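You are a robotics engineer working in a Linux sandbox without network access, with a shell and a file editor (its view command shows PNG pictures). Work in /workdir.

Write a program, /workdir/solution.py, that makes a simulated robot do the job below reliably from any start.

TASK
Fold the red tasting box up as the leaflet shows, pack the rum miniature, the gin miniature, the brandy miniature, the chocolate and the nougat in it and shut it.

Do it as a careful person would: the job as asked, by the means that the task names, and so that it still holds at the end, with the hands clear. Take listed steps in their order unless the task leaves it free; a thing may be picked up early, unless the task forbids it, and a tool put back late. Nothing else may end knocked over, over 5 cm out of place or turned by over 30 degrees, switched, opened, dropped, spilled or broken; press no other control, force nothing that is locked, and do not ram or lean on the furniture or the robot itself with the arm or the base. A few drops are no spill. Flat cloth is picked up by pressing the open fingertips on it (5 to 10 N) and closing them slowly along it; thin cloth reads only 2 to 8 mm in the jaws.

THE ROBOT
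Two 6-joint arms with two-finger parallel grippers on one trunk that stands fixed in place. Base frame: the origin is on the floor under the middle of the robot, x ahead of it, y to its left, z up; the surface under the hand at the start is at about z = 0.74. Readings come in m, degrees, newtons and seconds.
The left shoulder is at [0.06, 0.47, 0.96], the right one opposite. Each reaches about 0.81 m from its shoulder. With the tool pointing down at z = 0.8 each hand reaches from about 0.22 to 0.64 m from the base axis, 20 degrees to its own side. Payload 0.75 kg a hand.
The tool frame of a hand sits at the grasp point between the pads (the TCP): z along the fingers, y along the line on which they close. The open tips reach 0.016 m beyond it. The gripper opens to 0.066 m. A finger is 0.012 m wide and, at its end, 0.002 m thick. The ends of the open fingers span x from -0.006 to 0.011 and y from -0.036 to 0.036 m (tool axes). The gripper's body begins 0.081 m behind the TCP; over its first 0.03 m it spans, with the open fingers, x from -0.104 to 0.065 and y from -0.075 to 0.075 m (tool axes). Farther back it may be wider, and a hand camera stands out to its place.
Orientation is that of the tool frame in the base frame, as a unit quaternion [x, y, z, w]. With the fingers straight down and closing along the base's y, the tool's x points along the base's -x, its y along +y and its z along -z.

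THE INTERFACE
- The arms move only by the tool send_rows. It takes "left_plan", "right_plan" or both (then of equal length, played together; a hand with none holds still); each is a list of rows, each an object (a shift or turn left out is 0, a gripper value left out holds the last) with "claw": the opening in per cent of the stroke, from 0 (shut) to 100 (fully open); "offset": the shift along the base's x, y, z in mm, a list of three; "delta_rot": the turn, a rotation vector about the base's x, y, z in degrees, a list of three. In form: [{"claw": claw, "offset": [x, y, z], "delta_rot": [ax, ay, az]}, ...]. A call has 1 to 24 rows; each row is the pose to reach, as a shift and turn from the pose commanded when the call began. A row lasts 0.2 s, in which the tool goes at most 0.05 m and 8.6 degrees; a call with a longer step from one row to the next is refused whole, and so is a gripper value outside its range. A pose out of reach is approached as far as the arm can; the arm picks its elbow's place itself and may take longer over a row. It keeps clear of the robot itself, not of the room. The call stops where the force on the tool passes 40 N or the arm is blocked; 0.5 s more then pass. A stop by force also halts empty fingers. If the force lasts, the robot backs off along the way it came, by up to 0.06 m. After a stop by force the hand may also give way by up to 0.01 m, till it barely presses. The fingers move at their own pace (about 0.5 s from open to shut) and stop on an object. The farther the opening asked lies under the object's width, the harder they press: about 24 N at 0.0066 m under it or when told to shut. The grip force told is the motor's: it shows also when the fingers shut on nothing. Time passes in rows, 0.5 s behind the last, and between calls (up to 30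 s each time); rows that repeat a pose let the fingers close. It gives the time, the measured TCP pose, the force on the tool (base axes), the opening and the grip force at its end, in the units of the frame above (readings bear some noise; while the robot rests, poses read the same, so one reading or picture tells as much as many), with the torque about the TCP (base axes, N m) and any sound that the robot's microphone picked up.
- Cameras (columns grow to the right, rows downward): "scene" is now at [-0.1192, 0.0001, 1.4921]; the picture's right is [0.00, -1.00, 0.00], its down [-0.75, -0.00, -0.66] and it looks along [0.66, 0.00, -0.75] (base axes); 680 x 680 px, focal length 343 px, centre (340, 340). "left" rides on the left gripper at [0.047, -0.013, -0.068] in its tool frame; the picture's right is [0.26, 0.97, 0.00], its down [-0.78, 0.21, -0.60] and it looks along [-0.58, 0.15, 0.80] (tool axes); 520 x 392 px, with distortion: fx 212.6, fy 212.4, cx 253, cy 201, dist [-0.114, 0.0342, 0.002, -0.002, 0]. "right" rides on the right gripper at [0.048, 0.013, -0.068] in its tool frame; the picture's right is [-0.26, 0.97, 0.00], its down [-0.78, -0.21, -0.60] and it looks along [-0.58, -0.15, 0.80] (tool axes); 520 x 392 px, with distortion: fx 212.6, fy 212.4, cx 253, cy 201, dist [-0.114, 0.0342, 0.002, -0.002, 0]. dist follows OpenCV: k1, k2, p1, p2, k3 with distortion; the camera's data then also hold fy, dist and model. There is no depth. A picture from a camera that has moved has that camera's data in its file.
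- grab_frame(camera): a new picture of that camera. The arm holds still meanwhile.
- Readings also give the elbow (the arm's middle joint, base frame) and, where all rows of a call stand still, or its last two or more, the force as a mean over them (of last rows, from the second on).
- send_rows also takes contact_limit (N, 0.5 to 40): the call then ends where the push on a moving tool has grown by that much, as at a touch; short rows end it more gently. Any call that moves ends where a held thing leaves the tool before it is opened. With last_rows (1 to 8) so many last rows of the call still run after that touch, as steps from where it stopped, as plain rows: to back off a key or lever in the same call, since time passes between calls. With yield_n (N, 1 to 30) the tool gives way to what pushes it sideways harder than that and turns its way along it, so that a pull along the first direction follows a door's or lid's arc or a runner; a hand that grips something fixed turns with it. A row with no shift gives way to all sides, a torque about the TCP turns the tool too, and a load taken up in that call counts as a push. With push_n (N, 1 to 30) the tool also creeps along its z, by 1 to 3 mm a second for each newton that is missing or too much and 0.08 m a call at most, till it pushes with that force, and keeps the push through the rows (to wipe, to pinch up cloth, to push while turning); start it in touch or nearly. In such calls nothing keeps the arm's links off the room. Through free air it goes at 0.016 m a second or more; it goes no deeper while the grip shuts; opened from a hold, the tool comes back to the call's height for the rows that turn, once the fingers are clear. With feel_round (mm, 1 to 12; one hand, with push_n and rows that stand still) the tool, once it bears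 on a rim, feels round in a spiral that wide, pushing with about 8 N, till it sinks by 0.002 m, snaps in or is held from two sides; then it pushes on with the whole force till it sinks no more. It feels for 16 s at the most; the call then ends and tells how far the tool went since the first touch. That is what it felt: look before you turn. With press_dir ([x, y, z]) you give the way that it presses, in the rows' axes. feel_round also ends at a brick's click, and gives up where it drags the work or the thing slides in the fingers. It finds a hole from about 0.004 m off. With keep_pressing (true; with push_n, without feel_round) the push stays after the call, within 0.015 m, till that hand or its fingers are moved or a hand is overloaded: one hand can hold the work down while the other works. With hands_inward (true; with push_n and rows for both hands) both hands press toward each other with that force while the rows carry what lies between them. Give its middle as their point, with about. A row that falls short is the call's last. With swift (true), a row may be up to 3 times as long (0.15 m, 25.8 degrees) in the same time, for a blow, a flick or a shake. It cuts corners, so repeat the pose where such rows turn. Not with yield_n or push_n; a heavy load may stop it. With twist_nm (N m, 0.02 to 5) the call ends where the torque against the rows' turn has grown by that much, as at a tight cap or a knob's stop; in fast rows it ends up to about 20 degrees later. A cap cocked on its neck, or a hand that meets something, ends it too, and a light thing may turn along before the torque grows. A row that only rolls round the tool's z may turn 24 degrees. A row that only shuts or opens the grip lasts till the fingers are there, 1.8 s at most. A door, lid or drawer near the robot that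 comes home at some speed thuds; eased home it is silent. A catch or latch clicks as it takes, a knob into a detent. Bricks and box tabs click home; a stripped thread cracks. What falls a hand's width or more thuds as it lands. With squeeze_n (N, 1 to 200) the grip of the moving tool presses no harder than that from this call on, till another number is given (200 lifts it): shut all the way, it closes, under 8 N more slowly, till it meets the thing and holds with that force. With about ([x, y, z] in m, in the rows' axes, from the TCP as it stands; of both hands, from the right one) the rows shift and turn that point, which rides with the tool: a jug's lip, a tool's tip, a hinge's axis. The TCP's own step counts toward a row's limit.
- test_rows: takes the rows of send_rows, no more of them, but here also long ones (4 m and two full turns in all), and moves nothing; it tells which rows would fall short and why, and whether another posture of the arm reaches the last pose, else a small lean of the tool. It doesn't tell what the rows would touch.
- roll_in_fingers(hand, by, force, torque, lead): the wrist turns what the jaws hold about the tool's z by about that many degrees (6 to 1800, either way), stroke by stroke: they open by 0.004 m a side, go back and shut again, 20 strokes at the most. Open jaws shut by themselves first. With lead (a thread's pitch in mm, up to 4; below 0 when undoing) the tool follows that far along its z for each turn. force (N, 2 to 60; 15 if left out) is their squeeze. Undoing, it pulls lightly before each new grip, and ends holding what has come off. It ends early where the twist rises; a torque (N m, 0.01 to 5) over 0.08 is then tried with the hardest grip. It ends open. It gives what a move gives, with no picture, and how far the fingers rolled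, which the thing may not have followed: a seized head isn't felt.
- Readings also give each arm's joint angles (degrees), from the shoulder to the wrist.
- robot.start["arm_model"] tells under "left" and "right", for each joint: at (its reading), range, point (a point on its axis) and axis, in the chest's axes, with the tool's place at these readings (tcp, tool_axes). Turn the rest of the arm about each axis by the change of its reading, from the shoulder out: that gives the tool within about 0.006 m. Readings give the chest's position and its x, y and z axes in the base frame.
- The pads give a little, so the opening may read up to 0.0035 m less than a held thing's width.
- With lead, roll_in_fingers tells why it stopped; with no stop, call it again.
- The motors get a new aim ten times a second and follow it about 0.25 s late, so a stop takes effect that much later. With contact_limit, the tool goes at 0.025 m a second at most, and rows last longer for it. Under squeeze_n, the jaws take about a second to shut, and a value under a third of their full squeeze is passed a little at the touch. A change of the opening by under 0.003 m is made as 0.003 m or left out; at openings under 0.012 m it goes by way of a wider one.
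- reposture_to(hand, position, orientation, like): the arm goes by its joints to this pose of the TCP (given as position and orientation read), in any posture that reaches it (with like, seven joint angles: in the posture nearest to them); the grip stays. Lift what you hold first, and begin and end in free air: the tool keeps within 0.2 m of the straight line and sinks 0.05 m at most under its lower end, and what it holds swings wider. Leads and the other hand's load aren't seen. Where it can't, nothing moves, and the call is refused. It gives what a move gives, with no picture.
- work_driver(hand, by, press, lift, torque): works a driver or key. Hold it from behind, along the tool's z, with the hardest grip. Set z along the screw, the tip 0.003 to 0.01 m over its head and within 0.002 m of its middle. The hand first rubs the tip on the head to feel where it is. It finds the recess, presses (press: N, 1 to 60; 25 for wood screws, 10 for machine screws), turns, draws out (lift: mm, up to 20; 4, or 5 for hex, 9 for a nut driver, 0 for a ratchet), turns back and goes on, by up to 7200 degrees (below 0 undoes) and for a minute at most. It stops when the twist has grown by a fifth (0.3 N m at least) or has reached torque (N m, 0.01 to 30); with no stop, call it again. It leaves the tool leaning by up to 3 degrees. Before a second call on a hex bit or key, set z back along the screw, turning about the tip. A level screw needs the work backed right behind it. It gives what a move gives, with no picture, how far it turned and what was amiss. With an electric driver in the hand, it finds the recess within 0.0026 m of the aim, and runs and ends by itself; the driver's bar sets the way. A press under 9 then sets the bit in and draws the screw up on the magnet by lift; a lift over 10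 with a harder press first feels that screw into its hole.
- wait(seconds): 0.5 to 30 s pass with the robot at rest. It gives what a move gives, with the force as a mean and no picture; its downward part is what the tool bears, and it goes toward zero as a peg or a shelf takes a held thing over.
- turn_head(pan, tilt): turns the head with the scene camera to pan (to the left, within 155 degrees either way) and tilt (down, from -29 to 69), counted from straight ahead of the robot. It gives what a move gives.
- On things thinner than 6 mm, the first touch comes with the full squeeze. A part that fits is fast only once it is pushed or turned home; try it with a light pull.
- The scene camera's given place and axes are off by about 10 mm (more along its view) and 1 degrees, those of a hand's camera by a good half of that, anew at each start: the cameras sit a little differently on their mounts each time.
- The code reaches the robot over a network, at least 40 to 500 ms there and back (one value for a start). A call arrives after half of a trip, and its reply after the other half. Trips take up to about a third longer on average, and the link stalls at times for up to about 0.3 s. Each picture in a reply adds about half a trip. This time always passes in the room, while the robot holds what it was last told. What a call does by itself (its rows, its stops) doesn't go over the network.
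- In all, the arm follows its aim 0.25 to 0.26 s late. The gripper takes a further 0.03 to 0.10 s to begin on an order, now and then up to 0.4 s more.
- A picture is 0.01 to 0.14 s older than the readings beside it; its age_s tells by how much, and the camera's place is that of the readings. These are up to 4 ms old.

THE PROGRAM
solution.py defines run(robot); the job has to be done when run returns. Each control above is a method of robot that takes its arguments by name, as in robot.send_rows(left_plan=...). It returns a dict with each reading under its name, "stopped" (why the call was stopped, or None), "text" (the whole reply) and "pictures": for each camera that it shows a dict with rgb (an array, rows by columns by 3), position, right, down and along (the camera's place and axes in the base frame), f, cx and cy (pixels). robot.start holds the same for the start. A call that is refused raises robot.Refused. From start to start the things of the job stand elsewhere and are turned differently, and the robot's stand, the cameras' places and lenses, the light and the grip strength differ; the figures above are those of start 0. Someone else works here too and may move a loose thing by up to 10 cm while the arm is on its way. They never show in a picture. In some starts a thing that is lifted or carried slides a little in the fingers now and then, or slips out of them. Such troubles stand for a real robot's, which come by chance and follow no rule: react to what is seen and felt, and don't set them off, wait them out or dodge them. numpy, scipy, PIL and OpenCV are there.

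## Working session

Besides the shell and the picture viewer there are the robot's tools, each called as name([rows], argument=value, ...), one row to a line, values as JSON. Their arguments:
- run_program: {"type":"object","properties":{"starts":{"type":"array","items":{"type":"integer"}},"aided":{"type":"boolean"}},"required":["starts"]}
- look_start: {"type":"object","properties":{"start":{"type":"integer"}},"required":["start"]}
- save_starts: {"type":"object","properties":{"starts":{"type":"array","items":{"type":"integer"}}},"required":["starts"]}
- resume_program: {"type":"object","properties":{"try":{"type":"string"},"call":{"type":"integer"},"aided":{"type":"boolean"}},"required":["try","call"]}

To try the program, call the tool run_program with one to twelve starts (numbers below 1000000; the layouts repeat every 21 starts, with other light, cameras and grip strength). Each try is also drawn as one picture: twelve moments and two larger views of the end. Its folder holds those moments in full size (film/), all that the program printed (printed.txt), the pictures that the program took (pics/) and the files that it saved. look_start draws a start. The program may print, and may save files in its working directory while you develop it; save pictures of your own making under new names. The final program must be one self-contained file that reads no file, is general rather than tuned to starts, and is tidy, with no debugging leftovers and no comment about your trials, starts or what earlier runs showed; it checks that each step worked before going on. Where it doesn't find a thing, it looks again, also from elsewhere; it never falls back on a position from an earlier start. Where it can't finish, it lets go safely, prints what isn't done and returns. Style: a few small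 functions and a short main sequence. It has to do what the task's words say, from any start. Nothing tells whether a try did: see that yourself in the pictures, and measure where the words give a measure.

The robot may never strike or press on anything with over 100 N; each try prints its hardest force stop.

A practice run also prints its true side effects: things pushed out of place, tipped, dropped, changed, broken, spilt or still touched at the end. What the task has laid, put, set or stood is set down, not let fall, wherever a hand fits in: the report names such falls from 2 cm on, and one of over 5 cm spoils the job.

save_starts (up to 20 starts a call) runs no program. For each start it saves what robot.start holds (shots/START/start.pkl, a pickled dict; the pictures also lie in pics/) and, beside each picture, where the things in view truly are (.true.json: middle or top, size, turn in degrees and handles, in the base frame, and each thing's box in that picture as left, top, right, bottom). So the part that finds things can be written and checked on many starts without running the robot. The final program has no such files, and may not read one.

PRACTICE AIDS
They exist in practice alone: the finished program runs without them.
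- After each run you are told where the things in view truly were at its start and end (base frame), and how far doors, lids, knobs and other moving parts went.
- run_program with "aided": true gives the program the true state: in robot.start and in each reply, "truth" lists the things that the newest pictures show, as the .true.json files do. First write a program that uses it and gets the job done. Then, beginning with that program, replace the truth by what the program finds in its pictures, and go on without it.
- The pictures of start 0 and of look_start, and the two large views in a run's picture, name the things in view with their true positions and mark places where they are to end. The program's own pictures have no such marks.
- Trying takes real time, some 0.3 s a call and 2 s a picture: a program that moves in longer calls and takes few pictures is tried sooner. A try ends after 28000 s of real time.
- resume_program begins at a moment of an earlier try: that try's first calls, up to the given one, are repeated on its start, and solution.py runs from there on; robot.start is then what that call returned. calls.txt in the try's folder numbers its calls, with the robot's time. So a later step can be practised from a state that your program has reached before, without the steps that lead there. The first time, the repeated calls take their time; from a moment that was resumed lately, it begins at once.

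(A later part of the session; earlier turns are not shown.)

```bash
cd /workdir && ./mk 'D.stop_after=1'
```

```text
(no output)
```

run_program(starts=[8], aided=true)

```text
start 8: the program ran to its end; ended at 190 s after 106 calls; force stops 0; side effects: none; picture: runs/064_start8/film.png
truly, at the start (base frame, m): red tasting box middle [0.461, -0.058, 0.741], turned 7.0 degrees; rum miniature middle [0.403, -0.472, 0.75], turned -166.0 degrees; red tasting box inside top [0.46, -0.056, 0.743], turned 7.0 degrees; gin miniature middle [0.594, -0.274, 0.75], turned -63.0 degrees; brandy miniature middle [0.32, -0.268, 0.75], turned 177.0 degrees; chocolate middle [0.566, 0.335, 0.749], turned 4.0 degrees; nougat middle [0.46, 0.41, 0.749], turned 108.0 degrees; red tasting box left front ear middle [0.348, -0.175, 0.741], turned to -0.0 degrees (shut 90.0, open 0.0); red tasting box left back ear middle [0.324, 0.026, 0.741], turned to 0.0 degrees (shut 90.0, open 0.0); red tasting box left lid wing middle [0.322, 0.126, 0.741], turned to 0.0 degrees (shut 90.0, open 0.0); red tasting box inner wall middle [0.479, -0.212, 0.741], turned to -0.0 degrees (shut 90.0, open 0.0); red tasting box wall top middle [0.476, -0.185, 0.741], turned to -0.0 degrees (shut 90.0, open 0.0); red tasting box back wall middle [0.449, 0.042, 0.741], turned to -0.0 degrees (shut 90.0, open 0.0); red tasting box lid middle [0.437, 0.137, 0.741], turned to 0.0 degrees (shut 90.0, open 0.0); red tasting box front wall middle [0.473, -0.158, 0.741], turned to -0.0 degrees (shut 90.0, open 0.0); red tasting box left side middle [0.336, -0.073, 0.741], turned to 0.0 degrees (shut 90.0, open 0.0)
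truly, at the end (base frame, m): red tasting box middle [0.461, -0.058, 0.741], turned 7.0 degrees; rum miniature middle [0.403, -0.472, 0.75], turned -166.0 degrees; red tasting box inside top [0.46, -0.056, 0.743], turned 7.0 degrees; gin miniature middle [0.32, -0.435, 0.75], turned 0.0 degrees; brandy miniature middle [0.476, -0.433, 0.75], turned 0.0 degrees; chocolate middle [0.321, 0.422, 0.749], turned 90.0 degrees; nougat middle [0.46, 0.41, 0.749], turned 108.0 degrees; red tasting box lid flap middle [0.426, 0.227, 0.741], turned to 0.0 degrees (shut 90.0, open 0.0); red tasting box left front ear middle [0.348, -0.175, 0.741], turned to -0.0 degrees (shut 90.0, open 0.0); red tasting box inner wall middle [0.479, -0.212, 0.741], turned to -0.0 degrees (shut 90.0, open 0.0); red tasting box wall top middle [0.476, -0.185, 0.741], turned to -0.0 degrees (shut 90.0, open 0.0); red tasting box left lid wing middle [0.322, 0.126, 0.741], turned to 0.0 degrees (shut 90.0, open 0.0); red tasting box lid middle [0.437, 0.137, 0.741], turned to 0.0 degrees (shut 90.0, open 0.0); red tasting box front wall middle [0.473, -0.158, 0.741], turned to -0.0 degrees (shut 90.0, open 0.0); red tasting box right lid wing middle [0.551, 0.154, 0.741], turned to 0.0 degrees (shut 90.0, open 0.0); red tasting box left side middle [0.336, -0.073, 0.741], turned to 0.0 degrees (shut 90.0, open 0.0)
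truly, parts that move: red tasting box left front ear turns from 90 (shut) to 0 (open) degrees: -0 at the start, -0 to -0 on the way, -0 at the end; red tasting box left back ear turns from 90 (shut) to 0 (open) degrees: 0 at the start, 0 to 0 on the way, 0 at the end; red tasting box left lid wing turns from 90 (shut) to 0 (open) degrees: 0 at the start, 0 to 0 on the way, 0 at the end; red tasting box inner wall turns from 90 (shut) to 0 (open) degrees: -0 at the start, -0 to -0 on the way, -0 at the end; red tasting box wall top turns from 90 (shut) to 0 (open) degrees: -0 at the start, -0 to -0 on the way, -0 at the end; red tasting box back wall turns from 90 (shut) to 0 (open) degrees: -0 at the start, -0 to -0 on the way, -0 at the end; red tasting box lid turns from 90 (shut) to 0 (open) degrees: 0 at the start, 0 to 0 on the way, 0 at the end; red tasting box front wall turns from 90 (shut) to 0 (open) degrees: -0 at the start, -0 to -0 on the way, -0 at the end
0@0 1@35 2@106  real 131s
```

```bash
cd /workdir && cut -c1-230 runs/064_start8/trace.txt
```

```text
===== 0 look the blank over call 0 flip 1
1 go<travel<step_aside  L[-67 473 249] e[-1 -1 5] F[4 -2 2] w66.0 g0 |  | 461 -58 7 
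2 go<travel<step_aside  R[-185 -359 245] e[-3 -1 1] F[5 1 0] w66.0 g0 |  | 461 -58 7 
3 FIT s 364/364 box [464.  -41.5   7.5] err [ 3.  16.5  0.5]  [-12.5   2.3   9.4  -0.5  -0.7   0.1]
4 go<travel<calibrate  L[-35 253 199] e[-2 1 -6] F[-4 4 -1] w66.0 g0 |  | 461 -58 7 
5 FIT s 363/364 box [464.2 -41.6   7.5] err [ 3.2 16.4  0.5]  [-12.9   2.7   9.2  -0.6  -0.7   0.2]
6 FIT L 307/310 box [464.6 -49.9   7.4] err [3.6 8.1 0.4]  [-1.8 -0.6  0.6  3.7 -0.4 -1.4 -0.3  5.2 -0.2]
7 go<travel<calibrate  L[-118 179 134] e[-2 3 0] F[-2 5 0] w66.0 g0 |  | 461 -58 7 
8 FIT L 230/235 box [464.  -48.5   7.3] err [3.  9.5 0.3]  [-1.9 -1.2  1.3  3.4 -0.7 -1.6  0.3  4.3 -1. ]
9 go<travel<calibrate  L[-68 172 108] e[-1 3 1] F[4 -5 -2] w66.0 g0 |  | 461 -58 7 
10 FIT L 305/310 box [464.2 -49.7   7.4] err [3.2 8.3 0.4]  [-1.7 -1.   0.9  3.5 -0.6 -1.2  0.4  6.3 -1.8]
11 go<travel<calibrate  L[7 194 100] e[-5 2 -4] F[-6 6 0] w66.0 g0 |  | 461 -58 7 
12 go<travel<calibrate  L[14 195 100] e[1 2 -4] F[-5 6 0] w66.0 g0 |  | 461 -58 7 
13 FIT L 263/269 box [464.9 -50.5   7.2] err [3.9 7.5 0.2]  [-1.7 -0.4  0.5  3.6 -0.2 -1.5 -0.7  5.6 -0.3]
14 go<travel<calibrate  L[-84 148 117] e[0 1 2] F[-4 6 -1] w66.0 g0 |  | 461 -58 7 
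15 FIT L 199/201 box [464.8 -50.3   7.2] err [3.8 7.7 0.2]  [-1.8 -0.4  0.5  3.5 -0.3 -1.4 -0.5  5.3 -0.3]
16 go<travel<calibrate  L[-85 123 98] e[0 3 4] F[4 -8 -1] w66.0 g0 |  | 461 -58 7 
17 go<travel<calibrate  L[-82 118 95] e[-1 0 1] F[4 -7 -1] w66.0 g0 |  | 461 -58 7 
18 FIT L 138/166 box [464.8 -50.2   7.2] err [3.8 7.8 0.2]  [-1.8 -0.5  0.6  3.3 -0.3 -1.5 -0.   5.2 -0.3]
19 go<travel<step_aside  L[-76 484 251] e[3 1 7] F[3 -1 0] w66.0 g0 |  | 461 -58 7 
20 go<travel<calibrate  R[-85 -145 199] e[-1 0 -5] F[-5 -3 -1] w66.0 g0 |  | 461 -58 7 
21 FIT s 361/361 box [464.9 -50.3   7.2] err [3.9 7.7 0.2]  [-12.2  -2.2   9.1  -0.6  -0.7  -0.2]
22 FIT R 307/310 box [463.  -51.8   7.1] err [2.  6.2 0.1]  [-0.3  0.4 -0.7  2.1 -0.   2.4  2.1  1.6  0.2]
23 go<travel<calibrate  R[-146 -42 134] e[-3 -1 0] F[-3 -3 1] w66.0 g0 |  | 461 -58 7 
24 FIT R 230/231 box [462.6 -52.7   7.1] err [1.6 5.3 0.1]  [-0.4 -0.1 -0.2  2.  -0.3  2.3  2.8  3.2  0.9]
25 go<travel<calibrate  R[-97 -47 108] e[-4 0 1] F[4 3 -1] w66.0 g0 |  | 461 -58 7 
26 FIT R 293/294 box [461.9 -52.6   7. ] err [ 0.9  5.4 -0. ]  [-0.1 -0.2 -0.4  1.9  0.2  2.7  3.   2.2 -1.6]
27 go<travel<calibrate  R[-27 -87 98] e[-5 1 -5] F[-7 -3 1] w66.0 g0 |  | 461 -58 7 
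28 go<travel<calibrate  R[-20 -90 99] e[0 -2 -5] F[-5 -4 1] w66.0 g0 |  | 461 -58 7 
29 FIT R 236/239 box [462.2 -52.3   7. ] err [1.2 5.7 0. ]  [-0.1  0.  -0.6  2.1  0.2  2.6  2.3  1.9 -1.2]
30 go<travel<calibrate  R[-103 -19 118] e[-1 1 2] F[-6 -5 0] w66.0 g0 |  | 461 -58 7 
31 FIT R 202/202 box [462.3 -52.5   7. ] err [1.3 5.5 0. ]  [-0.2 -0.1 -0.4  2.1  0.1  2.5  2.7  2.6 -1.4]
32 go<travel<calibrate  R[-97 0 98] e[0 -6 4] F[6 5 -2] w66.0 g0 |  | 461 -58 7 
33 go<travel<calibrate  R[-92 5 95] e[2 -3 1] F[5 6 -1] w66.0 g0 |  | 461 -58 7 
34 FIT R 118/120 box [462.2 -52.6   7. ] err [1.2 5.4 0. ]  [-0.2 -0.1 -0.4  2.   0.1  2.5  2.7  2.5 -0.6]
35 go<travel<step_aside  R[-178 -349 250] e[2 -1 6] F[0 2 -3] w66.0 g0 |  | 461 -58 7 
===== 1 make room call 35 flip 1
36 SURVEY rum  [ 406.5 -468.   285. ] err [3.5 4. ] gin  [ 597. -267.  385.] err [3. 7.] bran [ 322.5 -264.   270. ] err [2.5 4. ] choc [567.  340.5   5. ] err [1.  5.5] noug [462. 417. 110.] err [2. 7.]
37 go<travel<take  L[85 410 131] e[-65 30 70] F[-5 2 0] w59.1 g0 |  | 461 -58 7 
38 go<travel<take  L[147 376 54] e[-4 -2 -7] F[1 0 0] w59.1 g0 |  | 461 -58 7 
39 SIGHT chocolate [569.  343.5   4.    0. ] moved [ 2.  3. -1.] err [3.  8.5 0. ] score 0.60 tilt 0
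40 go<settle<take  L[151 381 30] e[-3 1 0] F[1 0 1] w59.1 g0 |  | 461 -58 7 
41 go<settle<take  L[152 382 29] e[-2 2 -1] F[0 -1 1] w59.1 g0 |  | 461 -58 7 
42 go<settle<take  L[153 381 29] e[-2 1 -1] F[-2 0 1] w59.1 g0 |  | 461 -58 7 
43 go<settle<take  L[153 381 28] e[-1 1 -2] F[-2 -1 2] w59.1 g0 |  | 461 -58 7 
44 go<settle<take  L[153 381 28] e[-1 1 -2] F[-2 0 1] w59.1 g0 |  | 461 -58 7 
45 go<settle<take  L[154 381 7] e[0 1 1] F[0 0 2] w59.1 g0 |  | 461 -58 7 
46 go<settle<take  L[155 381 6] e[0 1 0] F[1 -1 3] w59.1 g0 |  | 461 -58 7 
47 work<take<carry  L[149 382 1] e[-5 2 -5] F[-5 2 3] w35.6 g6 |  | 461 -58 7 
48 go<carry<clear_table  L[155 380 29] e[0 0 -2] F[0 1 -3] w35.6 g6 |  | 461 -58 7 
49 go<travel<carry  L[-82 491 30] e[-4 0 5] F[1 -1 2] w35.6 g6 |  | 461 -58 7 
50 SIGHT chocolate [320. 427.  94.  20.] moved [-5.  2.  4.] err [-1.  4.  3.] score 0.68 tilt 3
51 go<settle<carry  L[-80 487 26] e[-3 -1 0] F[-3 1 1] w35.6 g6 |  | 461 -58 7 
52 go<settle<carry  L[-77 488 26] e[0 -1 0] F[0 1 0] w35.6 g6 |  | 461 -58 7 
53 work<carry<clear_table  L[-83 490 4] e[-6 2 -1] F[1 0 2] w35.6 g7 |  | 461 -58 7 
54 work<carry<clear_table  L[-85 491 3] e[-7 2 -1] F[-2 1 1] w42.6 g0 |  | 461 -58 7 
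55 work<carry<clear_table  L[-76 487 62] e[1 -1 2] F[-1 1 -3] w42.6 g0 |  | 461 -58 7 
56 work<carry<clear_table  L[-75 487 64] e[2 -2 4] F[0 0 -2] w59.7 g0 |  | 461 -58 7 
57 SIGHT chocolate [321. 429.  92.   0.] moved [-4.  4.  2.] err [0. 7. 2.] score 0.62 tilt 0
58 go<travel<step_aside  L[-68 487 245] e[9 2 2] F[0 0 -2] w65.7 g0 |  | 461 -58 7 
59 go<travel<take  R[94 -231 55] e[-4 1 -6] F[2 0 1] w66.0 g0 |  | 461 -58 7 
60 SIGHT gin miniature [ 598. -266.  387.    0.] moved [1. 1. 2.] err [  4.   8. 360.] score 0.75 tilt 0
61 go<settle<take  R[96 -231 26] e[-3 1 -4] F[2 0 2] w66.0 g0 |  | 461 -58 7 
62 go<settle<take  R[96 -231 26] e[-3 1 -4] F[1 1 1] w66.0 g0 |  | 461 -58 7 
63 go<settle<take  R[95 -231 24] e[-4 1 -6] F[-4 -1 1] w66.0 g0 |  | 461 -58 7 
64 go<settle<take  R[95 -231 24] e[-4 1 -6] F[-8 -2 1] w66.0 g0 |  | 461 -58 7 
65 go<settle<take  R[97 -232 25] e[-2 0 -5] F[-4 -1 1] w66.0 g0 |  | 461 -58 7 
66 go<settle<take  R[100 -231 7] e[1 1 1] F[-2 -2 2] w66.0 g0 |  | 461 -58 7 
67 go<settle<take  R[101 -231 7] e[2 1 1] F[0 -1 1] w66.0 g0 |  | 461 -58 7 
68 go<settle<take  R[101 -231 7] e[1 1 1] F[2 0 1] w66.0 g0 |  | 461 -58 7 
69 go<settle<take  R[101 -231 7] e[1 1 1] F[2 0 2] w66.0 g0 |  | 461 -58 7 
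70 go<settle<take  R[101 -231 7] e[2 1 1] F[1 0 1] w66.0 g0 |  | 461 -58 7 
71 work<take<carry  R[100 -231 6] e[1 1 0] F[1 0 4] w41.3 g28 |  | 461 -58 7 
72 go<carry<clear_table  R[100 -230 32] e[1 1 1] F[0 -1 -4] w41.3 g28 |  | 461 -58 7 
73 go<travel<carry  R[-183 -362 29] e[1 0 3] F[1 1 1] w41.3 g28 |  | 461 -58 7 
74 SIGHT gin miniature [ 326. -423.   90.   20.] moved [1. 2. 0.] err [5. 8. 0.] score 0.49 tilt 2
75 go<settle<carry  R[-185 -363 27] e[-1 1 1] F[3 0 -3] w41.3 g28 |  | 461 -58 7 
76 go<settle<carry  R[-186 -364 25] e[-2 0 -1] F[3 0 -3] w41.3 g28 |  | 461 -58 7 
77 go<settle<carry  R[-186 -364 25] e[-2 0 -1] F[2 1 -3] w41.3 g28 |  | 461 -58 7 
78 go<settle<carry  R[-185 -364 25] e[-2 0 -1] F[3 1 -2] w41.3 g28 |  | 461 -58 7 
79 go<settle<carry  R[-185 -366 26] e[-1 -2 0] F[2 -1 -2] w41.3 g29 |  | 461 -58 7 
80 work<carry<clear_table  R[-184 -365 6] e[0 -1 2] F[1 0 1] w41.3 g28 |  | 461 -58 7 
81 work<carry<clear_table  R[-184 -365 6] e[-1 -1 1] F[1 0 2] w49.2 g0 |  | 461 -58 7 
82 work<carry<clear_table  R[-177 -366 66] e[6 -2 7] F[0 -1 -3] w49.2 g0 |  | 461 -58 7 
83 work<carry<clear_table  R[-176 -367 68] e[7 -3 8] F[-1 0 -3] w60.4 g0 |  | 461 -58 7 
84 SIGHT gin miniature [ 324. -429.   90.    0.] moved [-1. -4.  0.] err [4. 6. 0.] score 0.78 tilt 0
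85 go<travel<take  R[-162 -181 65] e[1 1 4] F[1 1 2] w64.4 g0 |  | 461 -58 7 
86 SIGHT brandy miniature [ 323.5 -265.   267.     0. ] moved [ 1. -1. -3.] err [  3.5   3.  360. ] score 0.78 tilt 0
87 go<settle<take  R[-163 -186 28] e[-1 -2 -2] F[0 1 1] w64.4 g0 |  | 461 -58 7 
88 go<settle<take  R[-163 -186 28] e[-1 -2 -2] F[-1 0 2] w64.4 g0 |  | 461 -58 7 
89 go<settle<take  R[-163 -186 28] e[-1 -2 -2] F[-1 -1 0] w64.4 g0 |  | 461 -58 7 
90 go<settle<take  R[-163 -186 28] e[-1 -2 -2] F[-2 -1 0] w64.4 g0 |  | 461 -58 7 
91 go<settle<take  R[-163 -186 28] e[-1 -2 -2] F[-2 -2 1] w64.4 g0 |  | 461 -58 7 
92 go<settle<take  R[-162 -185 7] e[0 -1 1] F[0 0 1] w64.4 g0 |  | 461 -58 7 
93 work<take<carry  R[-162 -185 6] e[0 -1 0] F[0 0 6] w41.3 g28 |  | 461 -58 7 
94 go<carry<clear_table  R[-156 -181 35] e[6 3 4] F[-1 -1 -4] w41.3 g28 |  | 461 -58 7 
95 go<travel<carry  R[-66 -326 32] e[-38 58 6] F[-4 0 0] w41.3 g28 |  | 461 -58 7 
96 go<travel<carry  R[-26 -380 22] e[-2 3 -4] F[0 -1 0] w41.3 g28 |  | 461 -58 7 
97 SIGHT brandy miniature [ 485. -422.   90.   20.] moved [0. 3. 0.] err [7. 9. 0.] score 0.57 tilt 2
98 go<settle<carry  R[-26 -383 24] e[0 0 -2] F[3 0 -4] w41.3 g28 |  | 461 -58 7 
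99 go<settle<carry  R[-26 -383 25] e[0 0 -1] F[3 1 -4] w41.3 g28 |  | 461 -58 7 
100 work<carry<clear_table  R[-28 -382 8] e[-1 1 3] F[-5 1 10] w41.3 g28 |  | 461 -58 7 
101 work<carry<clear_table  R[-28 -383 3] e[-2 0 -1] F[0 0 3] w49.2 g0 |  | 461 -58 7 
102 work<carry<clear_table  R[-23 -385 63] e[3 -2 3] F[0 0 -3] w49.2 g0 |  | 461 -58 7 
103 work<carry<clear_table  R[-22 -384 64] e[4 -1 4] F[0 0 -2] w60.4 g0 |  | 461 -58 7 
104 SIGHT brandy miniature [ 481. -426.   90.    0.] moved [-4. -1.  0.] err [5. 7. 0.] score 0.69 tilt 0
105 go<travel<step_aside  R[-177 -347 250] e[3 1 6] F[4 0 0] w66.0 g0 |  | 461 -58 7 
106 FIT s 360/361 box [462.2 -52.5   7. ] err [1.2 5.5 0. ]  [-14.7  -2.3   9.   -0.6  -0.7  -0.4]
===== 2 fold the sides up call 106 flip 1
```

View /workdir/runs/064_start8/film.png

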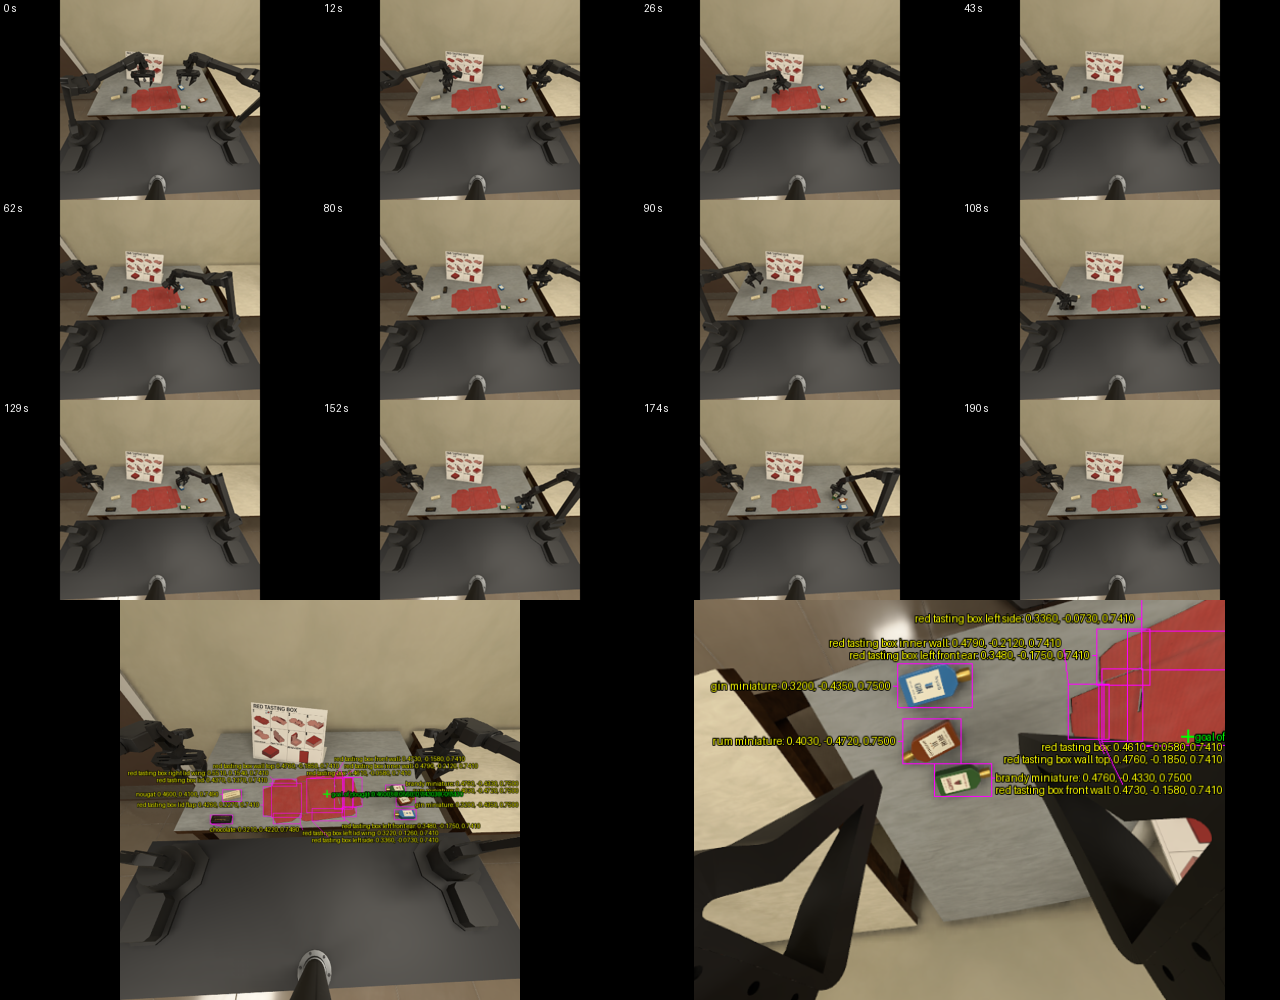

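```bash
cd /workdir && ./mk 'D.resume=([64],2)'
```

```text
(no output)
```

resume_program(try="064_start8", call=106, aided=true)

```text
start 8: the program ran to its end; ended at 405 s after 141 calls; force stops 0; side effects: none; picture: runs/065_start8/film.png
truly, at the start (base frame, m): red tasting box middle [0.461, -0.058, 0.741], turned 7.0 degrees; rum miniature middle [0.403, -0.472, 0.75], turned -166.0 degrees; red tasting box inside top [0.46, -0.056, 0.743], turned 7.0 degrees; gin miniature middle [0.594, -0.274, 0.75], turned -63.0 degrees; brandy miniature middle [0.32, -0.268, 0.75], turned 177.0 degrees; chocolate middle [0.566, 0.335, 0.749], turned 4.0 degrees; nougat middle [0.46, 0.41, 0.749], turned 108.0 degrees; red tasting box left front ear middle [0.348, -0.175, 0.741], turned to -0.0 degrees (shut 90.0, open 0.0); red tasting box left back ear middle [0.324, 0.026, 0.741], turned to 0.0 degrees (shut 90.0, open 0.0); red tasting box left lid wing middle [0.322, 0.126, 0.741], turned to 0.0 degrees (shut 90.0, open 0.0); red tasting box inner wall middle [0.479, -0.212, 0.741], turned to -0.0 degrees (shut 90.0, open 0.0); red tasting box wall top middle [0.476, -0.185, 0.741], turned to -0.0 degrees (shut 90.0, open 0.0); red tasting box back wall middle [0.449, 0.042, 0.741], turned to -0.0 degrees (shut 90.0, open 0.0); red tasting box lid middle [0.437, 0.137, 0.741], turned to 0.0 degrees (shut 90.0, open 0.0); red tasting box front wall middle [0.473, -0.158, 0.741], turned to -0.0 degrees (shut 90.0, open 0.0); red tasting box left side middle [0.336, -0.073, 0.741], turned to 0.0 degrees (shut 90.0, open 0.0)
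truly, at the end (base frame, m): red tasting box middle [0.337, -0.108, 0.742], turned -5.0 degrees; rum miniature middle [0.403, -0.472, 0.75], turned -166.0 degrees; red tasting box inside top [0.337, -0.107, 0.743], turned -5.0 degrees; gin miniature middle [0.32, -0.435, 0.75], turned 0.0 degrees; brandy miniature middle [0.476, -0.433, 0.75], turned 0.0 degrees; chocolate middle [0.321, 0.422, 0.749], turned 90.0 degrees; nougat middle [0.46, 0.41, 0.749], turned 108.0 degrees; red tasting box left side middle [0.232, -0.098, 0.765], turned to 81.2 degrees (shut 90.0, open 0.0); red tasting box front wall middle [0.327, -0.209, 0.742], turned to 0.1 degrees (shut 90.0, open 0.0); red tasting box left front ear middle [0.222, -0.2, 0.765], turned to -1.1 degrees (shut 90.0, open 0.0); red tasting box wall top middle [0.325, -0.236, 0.742], turned to -0.0 degrees (shut 90.0, open 0.0); red tasting box inner wall middle [0.322, -0.263, 0.742], turned to 0.0 degrees (shut 90.0, open 0.0); red tasting box back wall middle [0.347, -0.008, 0.742], turned to -0.0 degrees (shut 90.0, open 0.0); red tasting box left back ear middle [0.241, 0.001, 0.765], turned to -1.1 degrees (shut 90.0, open 0.0); red tasting box right side middle [0.462, -0.12, 0.742], turned to 0.0 degrees (shut 90.0, open 0.0); red tasting box right front ear middle [0.452, -0.222, 0.742], turned to 0.5 degrees (shut 90.0, open 0.0)
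truly, parts that move: red tasting box left front ear turns from 90 (shut) to 0 (open) degrees: -0 at the start, -3.6 to -0 on the way, -1.1 at the end; red tasting box left back ear turns from 90 (shut) to 0 (open) degrees: 0 at the start, -3.7 to 0 on the way, -1.1 at the end; red tasting box left lid wing turns from 90 (shut) to 0 (open) degrees: 0 at the start, 0 to 0 on the way, 0 at the end; red tasting box inner wall turns from 90 (shut) to 0 (open) degrees: -0 at the start, -0 to -0 on the way, 0 at the end; red tasting box wall top turns from 90 (shut) to 0 (open) degrees: -0 at the start, -0 to -0 on the way, -0 at the end; red tasting box back wall turns from 90 (shut) to 0 (open) degrees: -0 at the start, -0.8 to -0 on the way, -0 at the end; red tasting box lid turns from 90 (shut) to 0 (open) degrees: 0 at the start, 0 to 0 on the way, -0 at the end; red tasting box front wall turns from 90 (shut) to 0 (open) degrees: -0 at the start, -0 to 0.5 on the way, 0.1 at the end
FAILED fold the sides up 247 the box won't slide to its place
2@106 ns81 nfe-1 nbe-1 real 316s
```

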